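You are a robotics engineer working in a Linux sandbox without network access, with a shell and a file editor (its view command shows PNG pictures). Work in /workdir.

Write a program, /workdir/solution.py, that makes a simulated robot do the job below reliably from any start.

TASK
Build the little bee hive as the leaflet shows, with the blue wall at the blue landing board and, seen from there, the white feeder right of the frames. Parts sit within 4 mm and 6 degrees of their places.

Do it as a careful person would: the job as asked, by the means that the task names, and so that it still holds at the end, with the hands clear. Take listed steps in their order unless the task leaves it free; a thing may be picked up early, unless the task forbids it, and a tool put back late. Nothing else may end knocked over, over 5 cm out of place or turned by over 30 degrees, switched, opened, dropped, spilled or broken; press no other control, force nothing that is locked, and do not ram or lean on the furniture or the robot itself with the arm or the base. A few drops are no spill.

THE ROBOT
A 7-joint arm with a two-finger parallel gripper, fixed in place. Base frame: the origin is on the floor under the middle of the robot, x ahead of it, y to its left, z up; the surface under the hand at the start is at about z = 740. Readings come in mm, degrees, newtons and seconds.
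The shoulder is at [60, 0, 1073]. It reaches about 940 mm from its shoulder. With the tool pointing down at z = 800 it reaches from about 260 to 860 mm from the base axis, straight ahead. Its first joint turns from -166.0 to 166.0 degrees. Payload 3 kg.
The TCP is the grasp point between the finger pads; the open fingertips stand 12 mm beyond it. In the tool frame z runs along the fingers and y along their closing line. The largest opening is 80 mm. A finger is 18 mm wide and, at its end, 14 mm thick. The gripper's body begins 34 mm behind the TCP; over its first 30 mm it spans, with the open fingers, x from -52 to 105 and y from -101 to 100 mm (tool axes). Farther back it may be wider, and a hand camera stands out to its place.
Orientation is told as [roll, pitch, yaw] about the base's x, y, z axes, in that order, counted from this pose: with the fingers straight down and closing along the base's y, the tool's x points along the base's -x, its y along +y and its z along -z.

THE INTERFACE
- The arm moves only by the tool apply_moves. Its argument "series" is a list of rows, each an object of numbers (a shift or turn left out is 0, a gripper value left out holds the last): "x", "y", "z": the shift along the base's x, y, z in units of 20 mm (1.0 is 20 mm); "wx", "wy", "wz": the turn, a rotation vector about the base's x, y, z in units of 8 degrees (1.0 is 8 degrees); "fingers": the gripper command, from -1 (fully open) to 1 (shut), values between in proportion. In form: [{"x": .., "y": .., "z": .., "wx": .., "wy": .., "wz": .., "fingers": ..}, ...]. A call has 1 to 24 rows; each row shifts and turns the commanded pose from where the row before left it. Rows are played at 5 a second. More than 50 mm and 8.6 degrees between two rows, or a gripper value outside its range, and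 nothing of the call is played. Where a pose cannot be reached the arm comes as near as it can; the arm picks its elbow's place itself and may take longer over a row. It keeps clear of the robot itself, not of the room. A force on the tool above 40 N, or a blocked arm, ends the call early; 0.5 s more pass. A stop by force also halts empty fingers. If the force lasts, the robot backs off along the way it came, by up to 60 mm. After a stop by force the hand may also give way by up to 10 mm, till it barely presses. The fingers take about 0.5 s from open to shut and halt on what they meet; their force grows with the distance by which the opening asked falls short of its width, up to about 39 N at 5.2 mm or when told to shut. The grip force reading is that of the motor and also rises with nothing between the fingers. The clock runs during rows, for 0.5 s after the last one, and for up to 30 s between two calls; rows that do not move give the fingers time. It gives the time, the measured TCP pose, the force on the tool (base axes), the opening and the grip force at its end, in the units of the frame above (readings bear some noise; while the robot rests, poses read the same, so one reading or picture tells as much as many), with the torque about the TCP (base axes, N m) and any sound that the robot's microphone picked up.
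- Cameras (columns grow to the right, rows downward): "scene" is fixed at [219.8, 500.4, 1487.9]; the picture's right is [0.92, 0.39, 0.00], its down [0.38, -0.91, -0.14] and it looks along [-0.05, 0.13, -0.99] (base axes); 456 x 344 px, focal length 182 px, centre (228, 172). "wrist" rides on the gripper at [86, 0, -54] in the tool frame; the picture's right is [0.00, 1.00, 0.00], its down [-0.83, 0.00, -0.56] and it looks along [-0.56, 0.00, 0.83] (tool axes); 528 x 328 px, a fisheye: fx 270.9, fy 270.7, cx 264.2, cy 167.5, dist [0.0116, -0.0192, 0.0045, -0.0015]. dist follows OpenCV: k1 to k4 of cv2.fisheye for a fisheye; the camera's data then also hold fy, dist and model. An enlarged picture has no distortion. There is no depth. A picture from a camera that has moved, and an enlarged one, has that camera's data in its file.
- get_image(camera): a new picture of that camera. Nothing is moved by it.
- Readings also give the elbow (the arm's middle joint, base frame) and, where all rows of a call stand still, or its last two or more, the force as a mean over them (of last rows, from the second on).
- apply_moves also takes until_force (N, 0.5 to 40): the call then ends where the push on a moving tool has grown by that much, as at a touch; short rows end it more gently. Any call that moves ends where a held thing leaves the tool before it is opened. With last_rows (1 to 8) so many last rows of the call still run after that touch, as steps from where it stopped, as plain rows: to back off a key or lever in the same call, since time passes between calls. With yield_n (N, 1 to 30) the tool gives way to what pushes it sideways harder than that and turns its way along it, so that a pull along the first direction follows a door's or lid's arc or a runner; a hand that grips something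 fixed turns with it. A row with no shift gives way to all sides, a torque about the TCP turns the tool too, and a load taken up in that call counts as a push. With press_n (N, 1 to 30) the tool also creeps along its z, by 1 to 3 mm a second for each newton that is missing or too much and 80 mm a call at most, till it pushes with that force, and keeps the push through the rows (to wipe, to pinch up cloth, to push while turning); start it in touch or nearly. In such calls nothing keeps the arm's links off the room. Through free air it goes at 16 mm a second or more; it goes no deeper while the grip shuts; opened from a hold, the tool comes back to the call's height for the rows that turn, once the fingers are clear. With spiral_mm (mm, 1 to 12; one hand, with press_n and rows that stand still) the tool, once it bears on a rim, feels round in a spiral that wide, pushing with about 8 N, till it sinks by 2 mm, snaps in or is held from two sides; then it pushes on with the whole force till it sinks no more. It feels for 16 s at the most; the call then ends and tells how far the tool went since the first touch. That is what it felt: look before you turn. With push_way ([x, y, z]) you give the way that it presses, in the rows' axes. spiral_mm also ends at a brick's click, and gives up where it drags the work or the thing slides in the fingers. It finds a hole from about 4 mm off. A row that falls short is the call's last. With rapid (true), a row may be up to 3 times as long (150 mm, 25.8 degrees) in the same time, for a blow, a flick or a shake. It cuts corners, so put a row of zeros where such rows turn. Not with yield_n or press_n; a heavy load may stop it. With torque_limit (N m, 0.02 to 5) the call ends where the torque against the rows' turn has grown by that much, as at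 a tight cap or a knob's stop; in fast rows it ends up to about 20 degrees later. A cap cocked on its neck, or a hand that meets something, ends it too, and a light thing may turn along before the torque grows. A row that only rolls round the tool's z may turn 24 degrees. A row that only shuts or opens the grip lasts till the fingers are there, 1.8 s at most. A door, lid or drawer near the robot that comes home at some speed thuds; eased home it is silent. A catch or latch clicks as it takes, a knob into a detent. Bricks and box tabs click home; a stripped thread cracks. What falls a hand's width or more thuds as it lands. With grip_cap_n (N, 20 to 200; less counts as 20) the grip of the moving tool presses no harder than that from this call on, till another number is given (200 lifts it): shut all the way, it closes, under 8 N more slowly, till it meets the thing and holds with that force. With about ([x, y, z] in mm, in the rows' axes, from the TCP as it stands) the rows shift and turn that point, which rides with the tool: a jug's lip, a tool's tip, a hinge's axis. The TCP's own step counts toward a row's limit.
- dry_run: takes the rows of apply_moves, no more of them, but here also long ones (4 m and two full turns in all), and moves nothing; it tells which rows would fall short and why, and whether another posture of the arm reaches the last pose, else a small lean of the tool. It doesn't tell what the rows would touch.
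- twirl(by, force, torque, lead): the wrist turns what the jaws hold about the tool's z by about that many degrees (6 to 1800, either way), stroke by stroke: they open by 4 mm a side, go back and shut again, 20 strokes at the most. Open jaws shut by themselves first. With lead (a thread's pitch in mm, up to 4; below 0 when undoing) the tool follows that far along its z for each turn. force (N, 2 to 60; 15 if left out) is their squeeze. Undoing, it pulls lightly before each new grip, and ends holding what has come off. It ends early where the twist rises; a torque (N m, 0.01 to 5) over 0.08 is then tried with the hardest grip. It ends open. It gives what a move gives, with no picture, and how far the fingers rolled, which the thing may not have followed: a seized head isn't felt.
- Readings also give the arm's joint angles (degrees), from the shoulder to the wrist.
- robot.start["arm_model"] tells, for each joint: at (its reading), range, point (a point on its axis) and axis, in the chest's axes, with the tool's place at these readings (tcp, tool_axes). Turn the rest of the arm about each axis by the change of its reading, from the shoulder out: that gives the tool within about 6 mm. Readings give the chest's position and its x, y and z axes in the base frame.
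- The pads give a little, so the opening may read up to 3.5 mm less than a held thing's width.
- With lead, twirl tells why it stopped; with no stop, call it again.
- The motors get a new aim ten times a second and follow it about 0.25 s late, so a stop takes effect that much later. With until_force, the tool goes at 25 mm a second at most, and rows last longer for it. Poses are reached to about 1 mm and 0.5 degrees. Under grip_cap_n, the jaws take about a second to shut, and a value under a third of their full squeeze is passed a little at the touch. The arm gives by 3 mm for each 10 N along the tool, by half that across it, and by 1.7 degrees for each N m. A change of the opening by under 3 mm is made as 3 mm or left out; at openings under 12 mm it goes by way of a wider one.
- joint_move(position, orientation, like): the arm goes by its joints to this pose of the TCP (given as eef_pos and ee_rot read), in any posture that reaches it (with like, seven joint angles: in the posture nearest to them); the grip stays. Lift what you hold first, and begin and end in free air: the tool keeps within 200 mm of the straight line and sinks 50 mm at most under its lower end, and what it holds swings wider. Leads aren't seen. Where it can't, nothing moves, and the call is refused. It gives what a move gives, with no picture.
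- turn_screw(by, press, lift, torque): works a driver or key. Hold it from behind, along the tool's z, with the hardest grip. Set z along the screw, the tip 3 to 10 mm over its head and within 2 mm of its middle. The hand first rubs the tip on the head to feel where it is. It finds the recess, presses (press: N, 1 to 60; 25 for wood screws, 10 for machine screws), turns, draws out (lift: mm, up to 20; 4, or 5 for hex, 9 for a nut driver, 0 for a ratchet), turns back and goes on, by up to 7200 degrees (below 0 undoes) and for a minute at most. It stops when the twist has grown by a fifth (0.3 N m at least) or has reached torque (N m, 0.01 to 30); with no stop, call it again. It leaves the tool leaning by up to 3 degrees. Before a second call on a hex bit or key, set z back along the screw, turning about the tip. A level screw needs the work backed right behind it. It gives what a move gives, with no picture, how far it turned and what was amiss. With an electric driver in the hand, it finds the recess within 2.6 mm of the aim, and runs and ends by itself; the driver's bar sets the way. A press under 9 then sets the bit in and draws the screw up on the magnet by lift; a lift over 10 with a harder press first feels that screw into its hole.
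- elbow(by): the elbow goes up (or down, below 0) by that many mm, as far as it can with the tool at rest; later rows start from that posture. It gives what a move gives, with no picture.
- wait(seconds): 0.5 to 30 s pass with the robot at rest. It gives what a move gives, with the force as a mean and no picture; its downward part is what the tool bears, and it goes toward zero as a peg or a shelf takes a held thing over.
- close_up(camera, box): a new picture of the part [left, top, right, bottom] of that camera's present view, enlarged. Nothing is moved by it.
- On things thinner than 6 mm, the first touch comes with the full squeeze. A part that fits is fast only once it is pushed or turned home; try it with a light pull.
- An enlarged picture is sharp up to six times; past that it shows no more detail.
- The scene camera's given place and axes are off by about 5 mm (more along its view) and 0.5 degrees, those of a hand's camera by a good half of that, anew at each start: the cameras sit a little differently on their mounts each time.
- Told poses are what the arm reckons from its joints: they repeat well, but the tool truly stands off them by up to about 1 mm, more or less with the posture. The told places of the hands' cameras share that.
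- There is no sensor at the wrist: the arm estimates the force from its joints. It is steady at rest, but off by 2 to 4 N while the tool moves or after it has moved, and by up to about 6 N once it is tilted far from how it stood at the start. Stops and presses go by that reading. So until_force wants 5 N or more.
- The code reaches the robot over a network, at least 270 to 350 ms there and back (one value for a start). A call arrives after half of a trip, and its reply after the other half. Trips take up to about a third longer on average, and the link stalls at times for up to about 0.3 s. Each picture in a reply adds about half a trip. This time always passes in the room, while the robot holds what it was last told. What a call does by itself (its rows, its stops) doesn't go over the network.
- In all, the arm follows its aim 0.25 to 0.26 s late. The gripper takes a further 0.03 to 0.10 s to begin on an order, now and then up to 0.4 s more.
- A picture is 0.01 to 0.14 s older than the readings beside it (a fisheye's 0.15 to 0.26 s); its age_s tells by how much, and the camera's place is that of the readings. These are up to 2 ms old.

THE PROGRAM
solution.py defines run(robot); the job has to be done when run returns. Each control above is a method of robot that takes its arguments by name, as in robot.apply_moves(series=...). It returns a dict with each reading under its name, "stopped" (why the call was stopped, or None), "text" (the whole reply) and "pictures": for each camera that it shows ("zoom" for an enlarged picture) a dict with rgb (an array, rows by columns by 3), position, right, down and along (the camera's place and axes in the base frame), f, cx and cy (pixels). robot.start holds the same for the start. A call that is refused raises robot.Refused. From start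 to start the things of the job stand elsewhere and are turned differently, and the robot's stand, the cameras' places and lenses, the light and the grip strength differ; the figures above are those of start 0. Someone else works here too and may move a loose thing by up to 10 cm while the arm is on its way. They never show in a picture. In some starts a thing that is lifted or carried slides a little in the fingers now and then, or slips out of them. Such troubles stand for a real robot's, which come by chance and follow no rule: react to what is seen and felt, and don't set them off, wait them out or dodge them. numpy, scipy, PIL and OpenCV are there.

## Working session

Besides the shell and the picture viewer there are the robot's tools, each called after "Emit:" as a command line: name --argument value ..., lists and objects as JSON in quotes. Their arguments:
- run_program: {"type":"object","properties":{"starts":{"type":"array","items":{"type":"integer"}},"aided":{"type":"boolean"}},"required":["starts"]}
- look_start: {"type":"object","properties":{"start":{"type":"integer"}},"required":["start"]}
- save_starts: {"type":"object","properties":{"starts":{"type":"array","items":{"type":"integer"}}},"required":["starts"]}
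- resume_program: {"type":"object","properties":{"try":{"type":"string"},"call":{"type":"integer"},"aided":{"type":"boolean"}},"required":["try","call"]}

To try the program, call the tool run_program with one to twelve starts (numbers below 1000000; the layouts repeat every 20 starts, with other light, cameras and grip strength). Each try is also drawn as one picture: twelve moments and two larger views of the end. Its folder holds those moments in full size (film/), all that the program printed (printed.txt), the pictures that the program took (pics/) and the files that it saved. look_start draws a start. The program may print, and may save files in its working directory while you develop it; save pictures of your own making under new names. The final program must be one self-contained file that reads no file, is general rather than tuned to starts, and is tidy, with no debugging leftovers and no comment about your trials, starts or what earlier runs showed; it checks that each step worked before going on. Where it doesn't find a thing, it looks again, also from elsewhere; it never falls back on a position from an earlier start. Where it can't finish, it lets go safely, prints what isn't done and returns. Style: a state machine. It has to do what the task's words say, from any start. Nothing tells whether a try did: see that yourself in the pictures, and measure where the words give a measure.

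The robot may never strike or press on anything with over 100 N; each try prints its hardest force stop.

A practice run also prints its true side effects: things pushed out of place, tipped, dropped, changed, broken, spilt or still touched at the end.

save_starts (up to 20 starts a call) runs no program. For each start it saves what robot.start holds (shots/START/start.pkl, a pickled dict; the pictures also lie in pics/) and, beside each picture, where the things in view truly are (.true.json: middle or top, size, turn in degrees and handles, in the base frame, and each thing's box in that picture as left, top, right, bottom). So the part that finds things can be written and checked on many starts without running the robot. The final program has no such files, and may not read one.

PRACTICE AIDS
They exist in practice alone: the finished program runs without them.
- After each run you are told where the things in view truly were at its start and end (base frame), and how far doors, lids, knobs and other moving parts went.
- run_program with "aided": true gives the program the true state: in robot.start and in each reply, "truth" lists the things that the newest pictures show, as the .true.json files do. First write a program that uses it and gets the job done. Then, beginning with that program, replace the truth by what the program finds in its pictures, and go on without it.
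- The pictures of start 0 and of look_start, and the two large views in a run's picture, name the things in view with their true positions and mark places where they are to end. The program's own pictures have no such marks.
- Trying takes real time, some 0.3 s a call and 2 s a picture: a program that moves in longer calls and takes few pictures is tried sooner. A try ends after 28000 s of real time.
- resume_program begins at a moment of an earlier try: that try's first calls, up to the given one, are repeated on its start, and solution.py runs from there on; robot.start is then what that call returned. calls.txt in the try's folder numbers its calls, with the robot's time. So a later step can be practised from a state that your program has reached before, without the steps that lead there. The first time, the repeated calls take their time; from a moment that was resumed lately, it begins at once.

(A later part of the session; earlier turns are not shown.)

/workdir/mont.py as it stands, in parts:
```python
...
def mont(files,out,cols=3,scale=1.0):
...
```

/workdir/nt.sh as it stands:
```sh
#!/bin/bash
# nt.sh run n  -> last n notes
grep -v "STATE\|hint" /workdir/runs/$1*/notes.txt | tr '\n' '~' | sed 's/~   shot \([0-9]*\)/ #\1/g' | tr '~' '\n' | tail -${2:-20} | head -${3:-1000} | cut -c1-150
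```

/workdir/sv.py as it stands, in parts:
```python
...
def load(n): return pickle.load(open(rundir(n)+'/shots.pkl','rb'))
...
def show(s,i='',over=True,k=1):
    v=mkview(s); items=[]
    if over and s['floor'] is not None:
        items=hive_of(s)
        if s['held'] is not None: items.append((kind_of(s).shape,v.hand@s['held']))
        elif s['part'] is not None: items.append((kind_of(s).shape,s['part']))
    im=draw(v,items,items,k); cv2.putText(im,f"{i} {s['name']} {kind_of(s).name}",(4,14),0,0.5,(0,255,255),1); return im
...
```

View /workdir/pics/m.png

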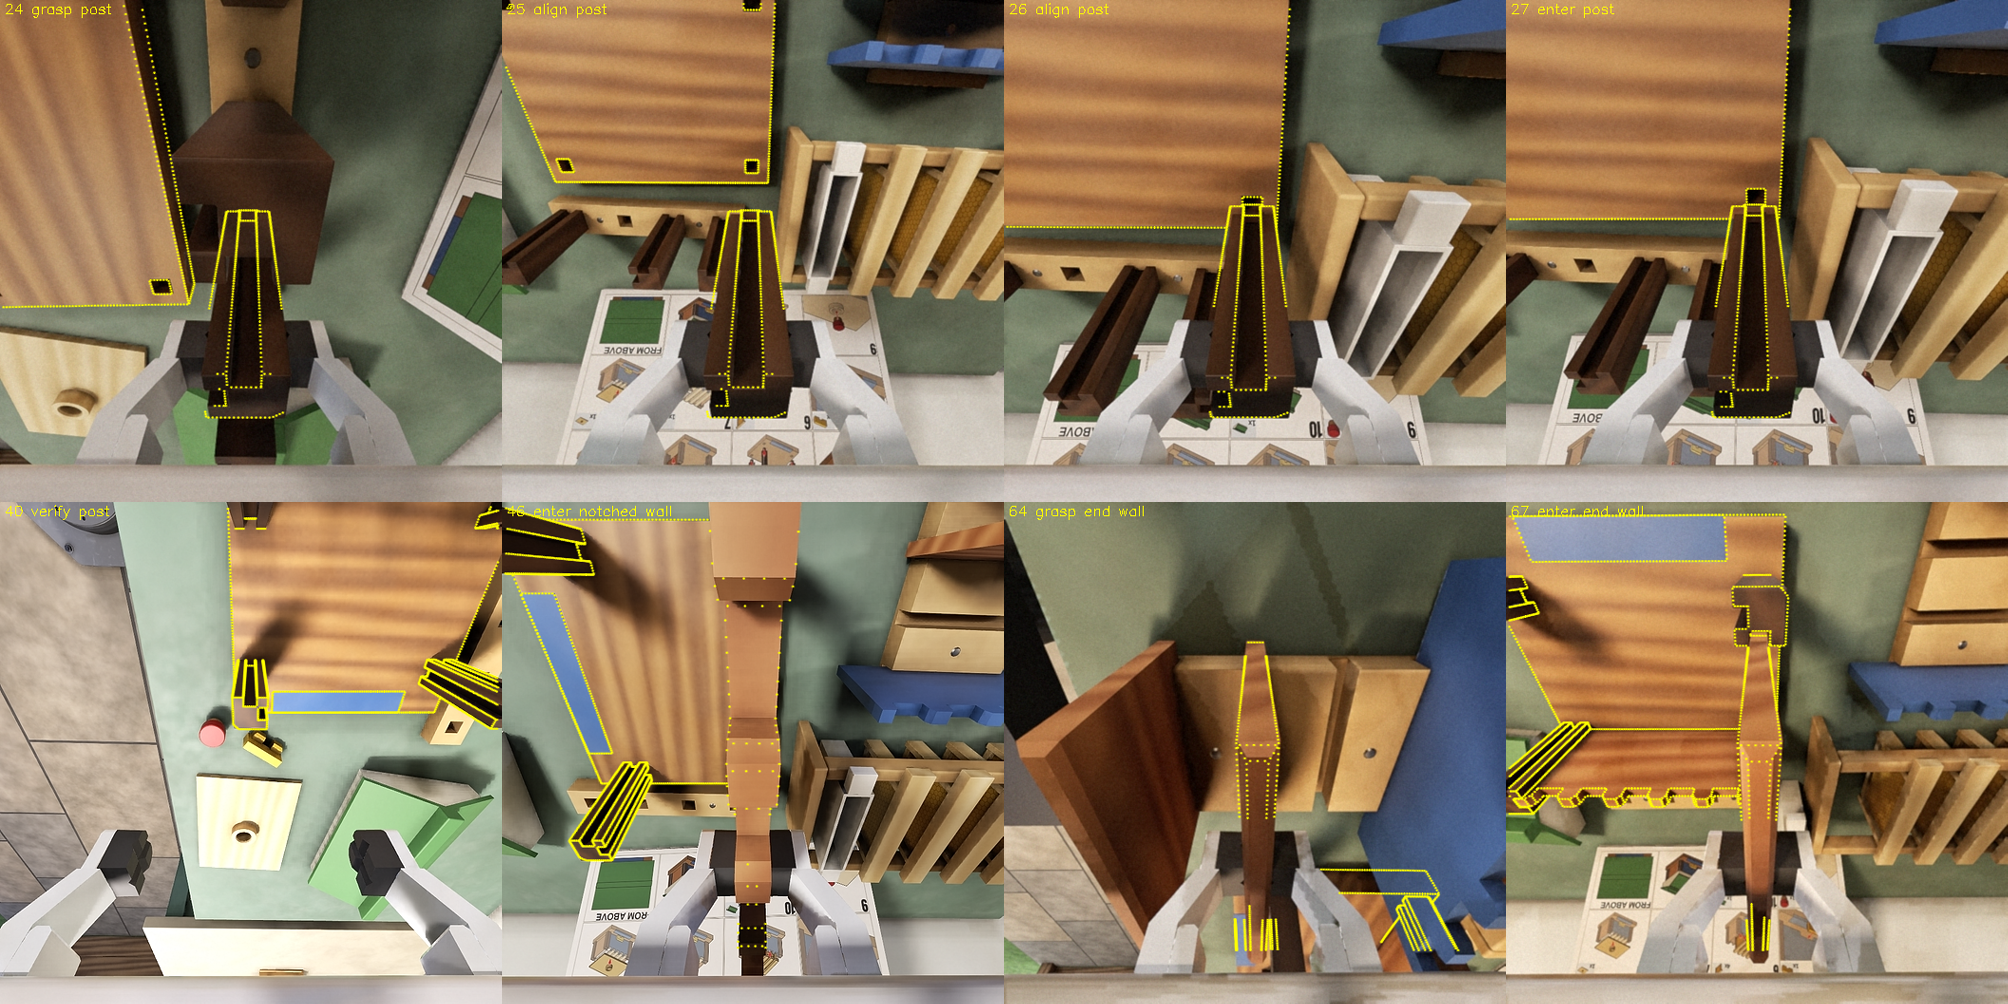

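```bash
cd /workdir && export OMP_NUM_THREADS=1 && for s in 0 2 3 5 10 13; do echo "== $s: $(grep -h ' held \| plan ' runs/011_start$s/notes.txt | awk '$2=="plan"{printf "\n%s:",$3} $2=="held"{printf " %s",$4}' | cut -c1-60 | tr '\n' '|')"; done; ./nt.sh 011_start2 200 | grep -A14 -B6 "did not get" ; ./nt.sh 011_start2 22;  ./nt.sh 011_start13 200 | grep -B3 -A14 "left the"; grep "end wall" runs/011_start10/notes.txt | head -12
```

```text
== 0: |post: 1.54 0.91|post: 0.28 0.28|post: 0.38 0.48|post: 2.12 2.23|notched: 0.3 0.24 0.29|
== 2: |post: 1.57 1.57|post: 4.96 0.36 1.59 2.01 2.18 1.42 1.45 1.89 2.16 1.22 1.98|post: 0.65 0.67|post: 1.32 2.58|notched: 2.03 1.96 1.67|end: 0.89 0.6 0.68|end: 0.69 0.67 1.21|blue: 1.18 1.67 1.47|entrance:|entrance:|entrance:|entrance: 1.32 19.71|frame: 2.11 1.96|frame: 2.12 1.84|frame:|frame:|frame: 2.09 2.21|
== 3: |post: 4.63 0.79 0.26 0.46 0.74 0.94 0.97 1.03 0.96 1.24 1.15|
== 5: |post: 2.86 1.21|post: 1.19 0.94 0.6 0.61 0.87|post: 1.58 1.22|post: 1.07 2.06 2.04 1.72 2.24 3.65 1.45 1.07 1.35 1.26 0.66|notched: 0.74 1.17 1.26|end: 4.36 1.27 0.86|
== 10: |post: 3.46 0.43 0.06 0.32 0.08 0.35 1.71 1.36 2.|post: 1.11 1.16|post: 1.63 1.48|post: 2.26 2.15|notched: 0.48 0.44 0.43|end: 0.24 1.42 0.29|
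== 13: |post: 0.71 0.84|post: 1.48 0.94|post:|post: 1.72 1.21|post: 1.68 1.81 2.98 2.81 2.79 1.8 2.35 1.81 2.21 2.54 1.02 |
729 seat True 0. [-0.7,-0.5,3.7] [0.22,0.39,0.06] #108
736 verify 0.88 0.67 [-0.07,-0.1] 0.08
736 plan entrance block True 0.3 [0.,-4.,17.] 0. #109
741 approach 0.79 0.92 #110
743 grasp 0. [-0.,-0.11,0.] -0.15
752 gap 0. [0.2,0.42] [0.7,-1.6,0.8]
752 PRINT entrance block: the fingers did not get hold of it
755 plan entrance block True 0.3 [0.,-4.,17.] 0. #111
760 approach 0.01 2.3
760 PRINT entrance block: it has moved #112 #113
768 examined entrance block 0.7 [246.35,369.5,740.] -57.01
768 plan entrance block True 0. [0.,-4.,17.] 0. #114
773 approach 0.85 0.57 #115
775 grasp 0.78 [0.37,-0.16,0.] -0.05
785 gap 56.1 [0.86,0.37] [1.2,-0.8,-0.2]
793 plan entrance block False 3.81 [0.,-16.5,18.] 0. #116
799 approach 0.86 0.83 #117
801 grasp 0.82 [-0.65,-0.35,0.] -0.19
811 gap 55.8 [0.47,0.37] [-0.2,1.4,0.2] #118
811 looks 0.89 [-0.13,-0.6,-0.92] [0.08,0.16,-0.04] #119
819 held 0.88 1.32 [0.98,-0.06,-0.85] [0.08,-0.02,-0.02]
1002 plan frame False 1.85 [0.,0.,-6.] 0. #142
1010 approach 0. 2.11
1010 PRINT frame: it has moved #143 #144
1019 examined frame 0. [304.77,157.67,841.4] 0.02 #145
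1024 examined frame 0.77 [13.69,649.77,841.4] 89.9
1024 plan frame False 0. [0.,0.,-6.] 0. #146
1029 approach 0.66 4.31 #147
1031 grasp 0.85 [0.11,-0.22,0.] 0.11
1041 gap 20.1 [1.16,0.33] [0.3,-0.4,1.5] #148
1041 looks 0.73 [-0.72,-0.76,0.51] [0.03,-0.21,0.23] #149
1051 held 0.82 2.09 [-0.38,-0.12,-1.02] [0.01,0.62,-0.01]
1051 hive 0.73 [-0.31,-0.41] -0.08 #150
1052 held 0.85 2.21 [-0.39,-0.11,-1.02] [0.01,0.7,-0.03]
1052 hive 0.74 [0.09,0.3] -0.01
1060 entry [0.,0.] False 84.4 [0.7,0.1,0.7] [0.22,0.27,-0.01]
1064 slide False 2.3 [1.3,-0.7,1.3] [0.27,0.3,-0.02]
1067 seat True -0.9 [1.7,-0.9,1.5] [0.28,0.26,-0.06] #151
1074 verify 0.76 0.89 [-0.93,0.16] 0.
1074 PRINT frame: there is no way to move it
1074 PRINT frame: there is no way to move it
1074 PRINT frame: there is no way to move it
1076 PRINT Not done: frame, feeder, crown board, plug, roof
292 grasp 0.3 [-0.26,1.24,0.] 0.
302 gap 26. [0.54,0.1] [1.2,2.3,-0.2] #48
302 looks 0.8 [1.14,0.06,-1.52] [0.1,1.16,-0.01]
305 PRINT post: the arm was stopped: stopped in row 3: the held thing left the tool; the commanded pose is now the measured one
305 dropped from [591.9,-480.32,894.7] rest [592.95,-480.34,764.] #49 #50 #51 #52
321 examined post 0.81 [591.62,-480.69,764.] -91.27
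321 plan post False 0. [0.,0.,92.] 0. #53
327 approach 0.78 0.79 #54
329 grasp 0.25 [-0.27,1.4,0.] -0.21
339 gap 26. [0.79,0.11] [-0.4,1.2,-0.9] #55
339 looks 0.81 [0.3,-0.02,-2.15] [-0.15,0.86,0.02] #56
348 held 0.92 1.72 [1.44,0.19,-0.6] [-0.12,0.49,-0.04]
348 hive 0.92 [0.26,-0.3] 0.06 #57
350 held 0.91 1.21 [1.03,0.14,-0.4] [-0.11,0.33,0.01]
350 hive 0.95 [-0.53,0.27] -0.
357 entry [0.,0.] False 10.4 [0.8,0.5,0.8] [-0.39,0.11,0.25]
358 slide False 2.9 [1.5,-0.8,0.2] [-0.53,0.03,0.32]
361 seat True 0.5 [0.9,0.5,0.9] [-0.23,0.19,0.19] #58
52 examined end wall 0.55 [70.46,378.78,746.] -0.07
52 hint end wall 0.56 [69.32,379.73]
52 examined end wall 0.5 [70.51,333.22,746.] -0.15
55 examined end wall 0.5 [70.74,332.89,746.] 0.14
55 hint end wall 0.5 [69.52,333.68]
59 examined end wall 0. [232.54,886.33,746.] 69.62
59 hint end wall 0.44 [231.92,887.2]
62 examined end wall 0.35 [180.28,891.84,746.] 151.74
62 hint end wall 0.43 [90.74,922.65]
65 examined end wall 0.28 [356.44,1005.9,746.] 74.45
65 hint end wall 0.27 [361.94,909.26]
65 examined end wall 0.41 [169.89,581.2,746.] 89.95
```

```bash
cd /workdir && export OMP_NUM_THREADS=1 && ./nt.sh 011_start13 53 16; ./nt.sh 011_start2 200 | grep -B4 -A5 "left the"; python - <<'E'
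from sv import *
A=load('011_start13'); B=load('011_start2')
mont([show(A[i],i) for i in (60,61,62,63)]+[show(B[i],i,False) for i in (138,139,140,142)],'pics/m.png',4,0.95)
E
```

```text
358 slide False 2.9 [1.5,-0.8,0.2] [-0.53,0.03,0.32]
361 seat True 0.5 [0.9,0.5,0.9] [-0.23,0.19,0.19] #58
368 verify 0.91 0.82 [-0.47,-0.57] -1.3
368 plan post False 0.13 [0.,0.,92.] 0. #59
373 approach 0.78 0.17 #60
376 grasp 0.7 [-0.89,-0.12,0.] 0.87
385 gap 26. [0.61,0.62] [0.,2.1,0.2] #61
385 looks 0.21 [0.82,-0.45,-1.21] [0.05,0.16,0.06] #62
395 held 0.71 1.68 [1.5,0.29,0.16] [-0.14,0.59,-0.02]
395 hive 0.97 [-0.75,-0.83] -0.14 #63
398 held 0.67 1.81 [0.22,0.15,0.41] [-0.31,-0.75,-0.01]
398 hive 0.97 [0.55,0.13] 0.13
404 entry [0.,0.] True 17.5 [-0.4,2.1,1.9] [-0.23,-0.03,0.19] #64
406 held 0.69 2.98 [-0.08,0.17,0.47] [-0.31,-1.52,-0.03]
406 hive 0.94 [-0.14,0.16] 0.02
412 entry [0.,0.9] True 18.18 [0.5,1.6,0.8] [-0.21,-0.14,0.24] #65
965 approach 0.72 1.65 #135
968 grasp 0.64 [0.52,0.39,0.] -0.03
977 gap 20.1 [0.64,0.45] [-0.3,0.,0.3] #136
977 looks 0.82 [1.05,-0.74,-0.1] [0.02,0.4,0.19]
981 PRINT frame: the arm was stopped: stopped in row 5: the held thing left the tool; the commanded pose is now the measured one
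981 dropped from [108.51,653.3,919.8] rest [106.78,654.07,841.4] #137 #138 #139 #140 #141
1002 examined frame 0.89 [114.33,651.09,841.4] 95.76
1002 plan frame False 1.85 [0.,0.,-6.] 0. #142
1010 approach 0. 2.11
1010 PRINT frame: it has moved #143 #144
```

View /workdir/pics/m.png

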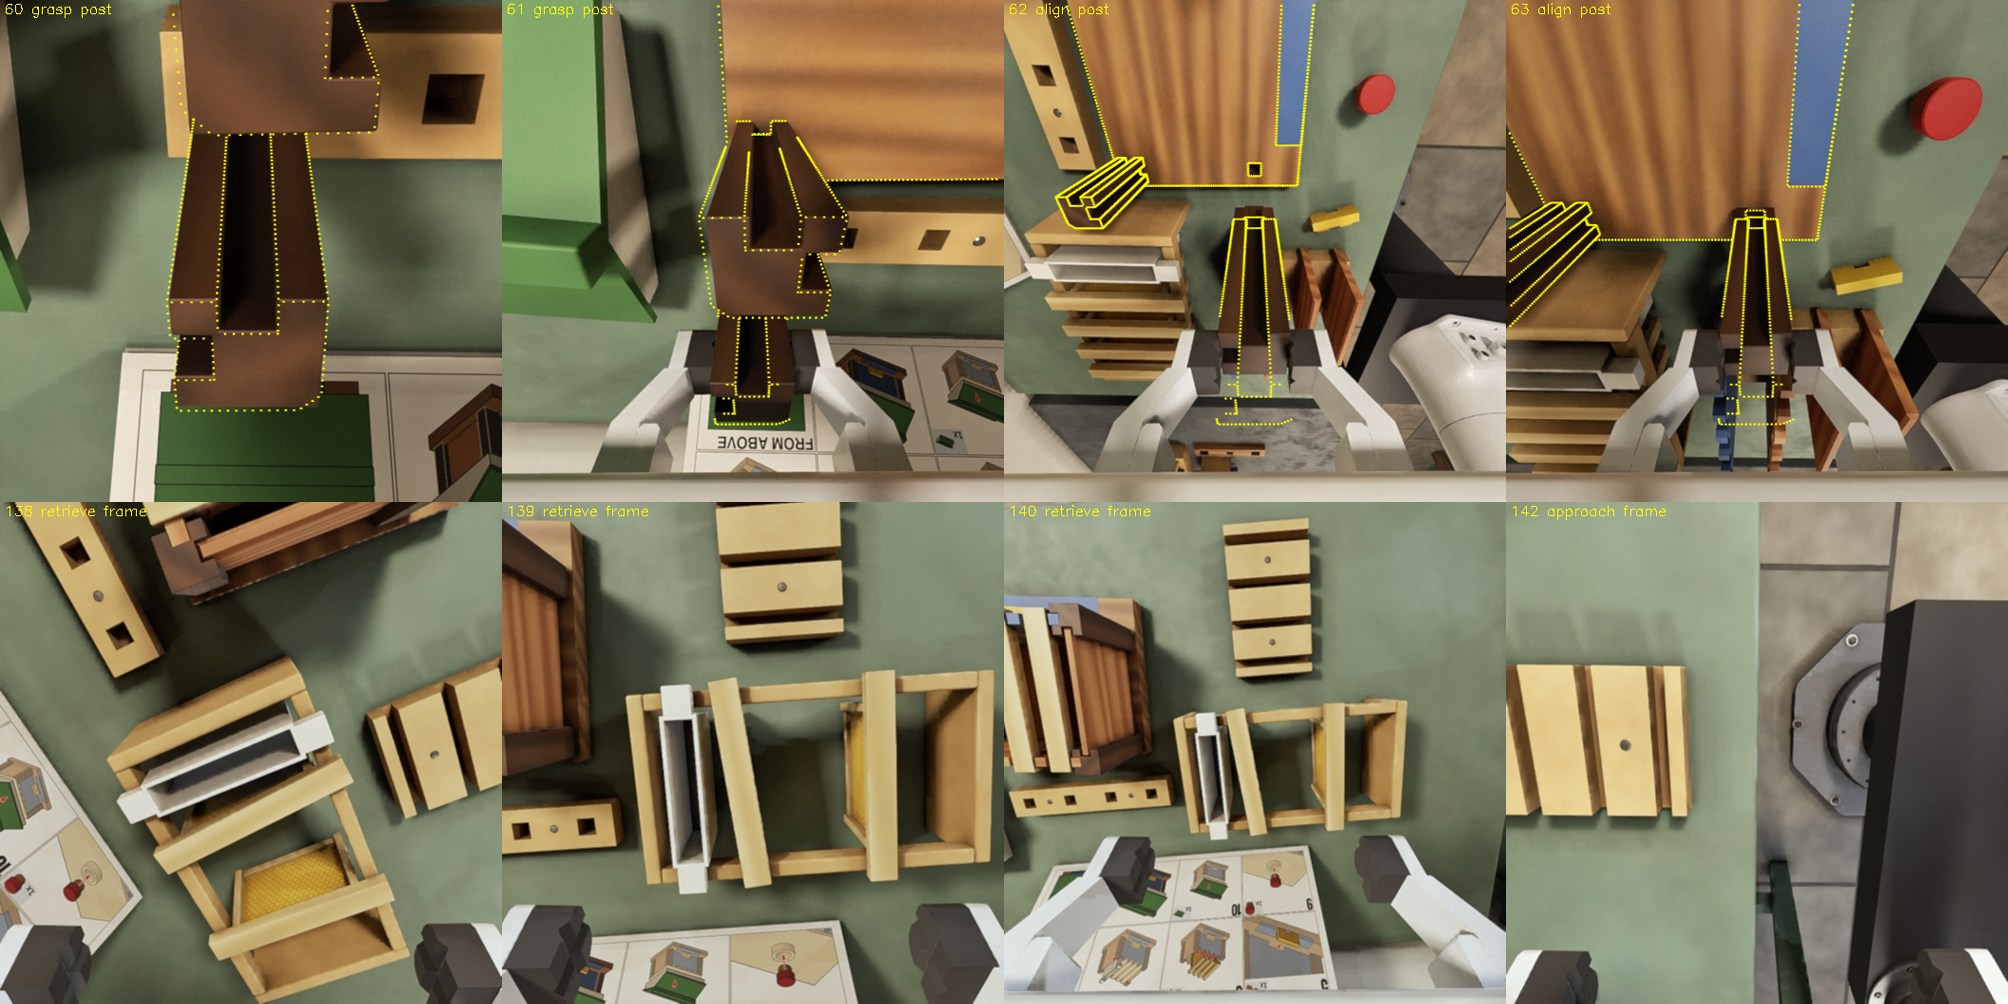

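```bash
cd /workdir; wc -l src/*.py *.py; cat src/a_geo.py src/b_kit.py
```

```text
   157 src/a_geo.py
    84 src/b_kit.py
   185 src/c_vis.py
    94 src/d_arm.py
   107 src/e_move.py
   185 src/f_find.py
   168 src/g_plan.py
    65 src/h_bench.py
   410 src/i_build.py
    30 data.py
    42 dev.py
    30 devtail.py
    40 e1.py
    42 e2.py
    41 e3.py
    25 e4.py
    31 kin.py
    12 mont.py
    83 old_d_arm.py
     9 show.py
  1485 solution.py
    15 survey.py
    10 survey2.py
    18 sv.py
    33 t1.py
    12 t10.py
    29 t11.py
    11 t12.py
    14 t13.py
    17 t14.py
    19 t15.py
    13 t16.py
     6 t17.py
     9 t18.py
    14 t2.py
    11 t3.py
    17 t4.py
    16 t5.py
    21 t6.py
    27 t7.py
     6 t8.py
    23 t9.py
    30 tools.py
  3696 total
"""Builds the little bee hive: posts, walls, entrance block, frames, feeder, crown board, plug, roof.

Lengths are in mm, angles in degrees, poses are 4 x 4 matrices in the robot's base frame.
"""
import itertools
from collections import namedtuple

import cv2
import numpy as np
from scipy.spatial import ConvexHull
from scipy.spatial.transform import Rotation

UP = np.array([0.0, 0.0, 1.0])


# ---------------------------------------------------------------- poses and solids

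def pose(x=0.0, y=0.0, z=0.0, yaw=0.0, pitch=0.0, roll=0.0):
    (cz, cy, cx), (sz, sy, sx) = np.cos(np.radians([yaw, pitch, roll])), np.sin(np.radians([yaw, pitch, roll]))
    return np.array([[cz * cy, cz * sy * sx - sz * cx, cz * sy * cx + sz * sx, x],
                     [sz * cy, sz * sy * sx + cz * cx, sz * sy * cx - cz * sx, y],
                     [-sy, cy * sx, cy * cx, z],
                     [0.0, 0.0, 0.0, 1.0]])


def inv(T):
    out = np.eye(4)
    out[:3, :3] = T[:3, :3].T
    out[:3, 3] = -T[:3, :3].T @ T[:3, 3]
    return out


def apply(T, points):
    return np.asarray(points, float) @ T[:3, :3].T + T[:3, 3]


def shifted(T, by):
    out = T.copy()
    out[:3, 3] += by
    return out


def unit(v):
    return v / np.maximum(np.linalg.norm(v, axis=-1, keepdims=True), 1e-9)


def wrap(angle, period=360.0):
    return (angle + period / 2) % period - period / 2


def yaw_of(T):
    return np.degrees(np.arctan2(T[1, 0], T[0, 0]))


def tilt_of(T):
    return np.degrees(np.arccos(np.clip(T[2, 2], -1, 1)))


def turn_between(A, B):
    """The rotation vector, in base axes, that turns pose A into pose B."""
    return Rotation.from_matrix(B[:3, :3] @ A[:3, :3].T).as_rotvec(degrees=True)


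def box(x0, x1, y0, y1, z0, z1):
    return lattice((x0, x1), (y0, y1), (z0, z1))


def slab(half_x, half_y, z0, z1):
    return box(-half_x, half_x, -half_y, half_y, z0, z1)


def ring(radius, z, sides=32):
    a = np.arange(sides) * 2 * np.pi / sides
    return np.c_[radius * np.cos(a), radius * np.sin(a), np.full(sides, float(z))]


def lattice(xs, ys, zs):
    return np.array(list(itertools.product(xs, ys, zs)), float)


def rectangle(x0, x1, y0, y1, z):
    return np.array([[x0, y0, z], [x1, y0, z], [x1, y1, z], [x0, y1, z]], float)


class Shape:
    """A union of convex solids, with points along its edges and along outlines marked on its top."""

    def __init__(self, solids, marks=(), step=2.5):
        self.solids, self.marks = solids, marks
        self.corners = np.vstack(solids)
        self.centre = (self.corners.min(0) + self.corners.max(0)) / 2
        self.radius = np.linalg.norm(self.corners - self.centre, axis=1).max()
        hulls = [ConvexHull(s) for s in solids]
        self.planes = [np.unique(h.equations.round(5), axis=0) for h in hulls]
        rows = []
        for hull in hulls:
            for i, j in np.ndindex(*hull.neighbors.shape):
                k = hull.neighbors[i, j]
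                n1, n2 = hull.equations[i, :3], hull.equations[k, :3]
                if k > i and n1 @ n2 < 0.9999:
                    rows.append(self.sample(*hull.points[np.delete(hull.simplices[i], j)], n1, n2, step))
        rows = np.vstack(rows)
        p, n1, n2 = rows[:, :3], rows[:, 6:9], rows[:, 9:]
        cos = np.sum(n1 * n2, axis=1, keepdims=True)
        over_faces = p + 0.1 * n1 - 0.1 * unit(n2 - cos * n1), p + 0.1 * n2 - 0.1 * unit(n1 - cos * n2)
        rows = rows[(self.distance(over_faces[0]) > 0) & (self.distance(over_faces[1]) > 0)]
        drawn = [self.sample(a, b, UP, UP, step) for m in marks for a, b in zip(m, np.roll(m, -1, axis=0))]
        rows = np.vstack([rows] + drawn)
        self.points, self.tangents, self.n1, self.n2 = np.split(rows, 4, axis=1)
        cos = np.sum(self.n1 * self.n2, axis=1)
        self.sharp = (cos < 0.9) | (cos > 0.9999)

    @staticmethod
    def sample(a, b, n1, n2, step):
        n = max(1, int(round(np.linalg.norm(b - a) / step)))
        along = a + np.outer((np.arange(n) + 0.5) / n, b - a)
        return np.hstack([along, np.tile(np.r_[unit(b - a), n1, n2], (n, 1))])

    def distance(self, points):
        """A lower bound of the distance from the shape, below 0 inside it."""
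        return np.min([(points @ p[:, :3].T + p[:, 3]).max(1) for p in self.planes], axis=0)

    def gap_to(self, points, enough):
        near = np.all((points > self.corners.min(0) - enough) & (points < self.corners.max(0) + enough), axis=1)
        return self.distance(points[near]).min() if near.any() else enough

    def hides(self, eye, points):
        """Which points cannot be seen from the eye, all in the shape's own frame."""
        rays = points - eye
        limit = 1 - 0.3 / np.linalg.norm(rays, axis=1)
        hidden = np.zeros(len(points), bool)
        for p in self.planes:
            slope = rays @ p[:, :3].T
            slope[np.abs(slope) < 1e-9] = 1e-9
            at = -(p[:, :3] @ eye + p[:, 3] + 0.03) / slope
            enter = np.where(slope < 0, at, 0).max(1)
            leave = np.where(slope > 0, at, np.inf).min(1)
            hidden |= (enter < leave) & (enter < limit)
        return hidden


def merged(things):
    """One shape out of a list of (shape, pose)."""
    return Shape([apply(T, s) for shape, T in things for s in shape.solids],
                 [apply(T, m) for shape, T in things for m in shape.marks])


def heights(things):
    """The lowest and the highest z of a list of (shape, pose)."""
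    z = np.concatenate([apply(T, shape.corners)[:, 2] for shape, T in things])
    return z.min(), z.max()


def between(A, B, share):
    T = shifted(A, share * (B[:3, 3] - A[:3, 3]))
    T[:3, :3] = Rotation.from_rotvec(share * turn_between(A, B), degrees=True).as_matrix() @ A[:3, :3]
    return T


# ---------------------------------------------------------------- the kit and the hand

TABLE = 740.0
PIXEL_CENTRE = 0.5
BOARD = 24.0                          # thickness of the floor board and of the low racks
WALL_HEIGHT = 105.0
FRONT, BACK, SIDE = -51.0, 81.0, 100.0   # lines of the posts on the floor board; the landing board is at -y
MIDDLE = (FRONT + BACK) / 2
NOTCHES = (-72.0, -36.0, 0.0, 36.0, 72.0)
RIM = BOARD + WALL_HEIGHT
LUG = 11.4                            # thickness of the lugs of frames and feeder
CROWN_TOP = 22.0
PLUG_STEM, PLUG_TOP = 16.0, 30.0
RIDGE = 89.0


def prism(outline, half, axis):
    """A convex outline, drawn out by half to both sides along x (axis 0) or y (axis 1)."""
    return np.array([np.insert(np.array(p, float), axis, side) for p in outline for side in (-half, half)])


def notched_wall(entrance):
    def tooth(a, b):
        return prism([(a, 93), (b, 93), (a, 101), (b, 101), (a + 3 * (a > -93), 105), (b - 3 * (b < 93), 105)], 4.5, 1)

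    ends = [-93.5] + [x + side for x in NOTCHES for side in (-10.5, 10.5)] + [93.5]
    feet = [box(-93.5, -23.5, -4.5, 4.5, 0, 13), box(23.5, 93.5, -4.5, 4.5, 0, 13)] if entrance else []
    return Shape([slab(93.5, 4.5, 13 * entrance, 93), *feet, *(tooth(a, b) for a, b in zip(ends[::2], ends[1::2]))])


def tongue(side):
    return np.vstack([box(7 * side, 23 * side, 0, 8, 0, 12), box(7 * side, 20.8 * side, 8, 11, 0, 9.8)])


FLOOR = Shape([slab(118, 99, 0, BOARD)],
              [rectangle(x - 7, x + 7, y - 7, y + 7, BOARD) for x in (-SIDE, SIDE) for y in (FRONT, BACK)]
              + [rectangle(-75, 75, -99, -73, BOARD)])
POST = Shape([np.vstack([box(-6, 13, -6, 9, 0, 105), box(-6, 9, -6, 13, 0, 105)]), box(-13, -5, -13, -5, 0, 105), box(-13, -6, 5, 13, 0, 105),
              box(5, 13, -13, -6, 0, 105), np.vstack([slab(6.6, 6.6, -15, 0), slab(4, 4, -18, -15)])], step=1.5)
END_WALL = Shape([np.vstack([slab(59.5, 4.5, 2.4, WALL_HEIGHT - 2.4), slab(57.1, 2.3, 0, WALL_HEIGHT)])], step=1.5)
BACK_WALL = notched_wall(False)
BLUE_WALL = notched_wall(True)
BLOCK = Shape([box(-28, 28, -12, 0, 7, 24), box(-28, -7, -12, 0, 0, 7), box(7, 28, -12, 0, 0, 7),
               tongue(-1), tongue(1)], step=1.0)
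FRAME = Shape([slab(76, 10, -LUG, 0), slab(55, 7, -92, -LUG)], step=1.5)
FEEDER = Shape([slab(55, 13, -87.5, 0), slab(76, 10, -LUG, 0)], [rectangle(-52.5, 52.5, -10.5, 10.5, 0)], step=1.5)
CROWN = Shape([slab(113, 79, 0, 6.7), np.vstack([ring(21, 6.7), ring(21, CROWN_TOP)])], [ring(14, CROWN_TOP)])
PLUG = Shape([np.vstack([ring(16, PLUG_STEM), ring(16, PLUG_TOP - 1), ring(15, PLUG_TOP)]),
              np.vstack([ring(11.5, 0), ring(11.5, PLUG_STEM)])], step=1.0)
ROOF = Shape([prism([(0, 68), (0, 75), (side * 98, 29), (side * 98, 35.5)], 130, 0) for side in (-1, 1)]
             + [slab(130, 11, 68, RIDGE), prism([(-88, 0), (88, 0), (-88, 33), (88, 33), (0, 68)], 122.5, 0)])
TABLE_TOP = Shape([slab(2000, 2000, -50, 0)], step=2000), pose(z=TABLE)

# The hand's frame has its origin at the TCP, z back along the fingers, y along their closing line
# and x away from the camera, so that its roll, pitch and yaw are those of the readings.
HAND = Shape([np.vstack([slab(17, 100, 36, 36), slab(22, 104, 48, 48), slab(32, 104, 112, 112)]),
              box(28, 52, -18, 18, 52, 92),
              prism([(-98, 50), (-112, 69), (-92, 86), (-77, 66)], 14, 1),
              prism([(-82, 70), (-90, 82), (-28, 112), (-28, 98)], 7, 1),
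              np.vstack([ring(46, 105, 8), ring(85, 125, 8), ring(85, 165, 8)])], step=8.0)
FINGER = Shape([box(-9, 9, 0, 14, -12, 11),
                np.vstack([box(-9, 9, 5, 14, 9, 9), box(-10.5, 10.5, 14, 27, 30, 40)])], step=3.0)


def fingers(hand, gap):
    return [(FINGER, hand @ pose(yaw=side) @ pose(y=gap / 2)) for side in (0, 180)]


def outfit(hand, gap, load=()):
    """The hand, its fingers and its load, which is a list of (shape, pose in the hand)."""
    return [(HAND, hand), *fingers(hand, gap), *((shape, hand @ T) for shape, T in load)]


def clearance(group, others, enough=40.0):
    """The least distance between two lists of (shape, pose), or enough if it is more."""
    least = enough
    for a, A in group:
        for b, B in others:
            T = inv(B) @ A
            if np.linalg.norm(apply(T, a.centre) - b.centre) - a.radius - b.radius < least:
                least = min(least, b.gap_to(apply(T, a.points), least), a.gap_to(apply(inv(T), b.points), least))
    return least
```

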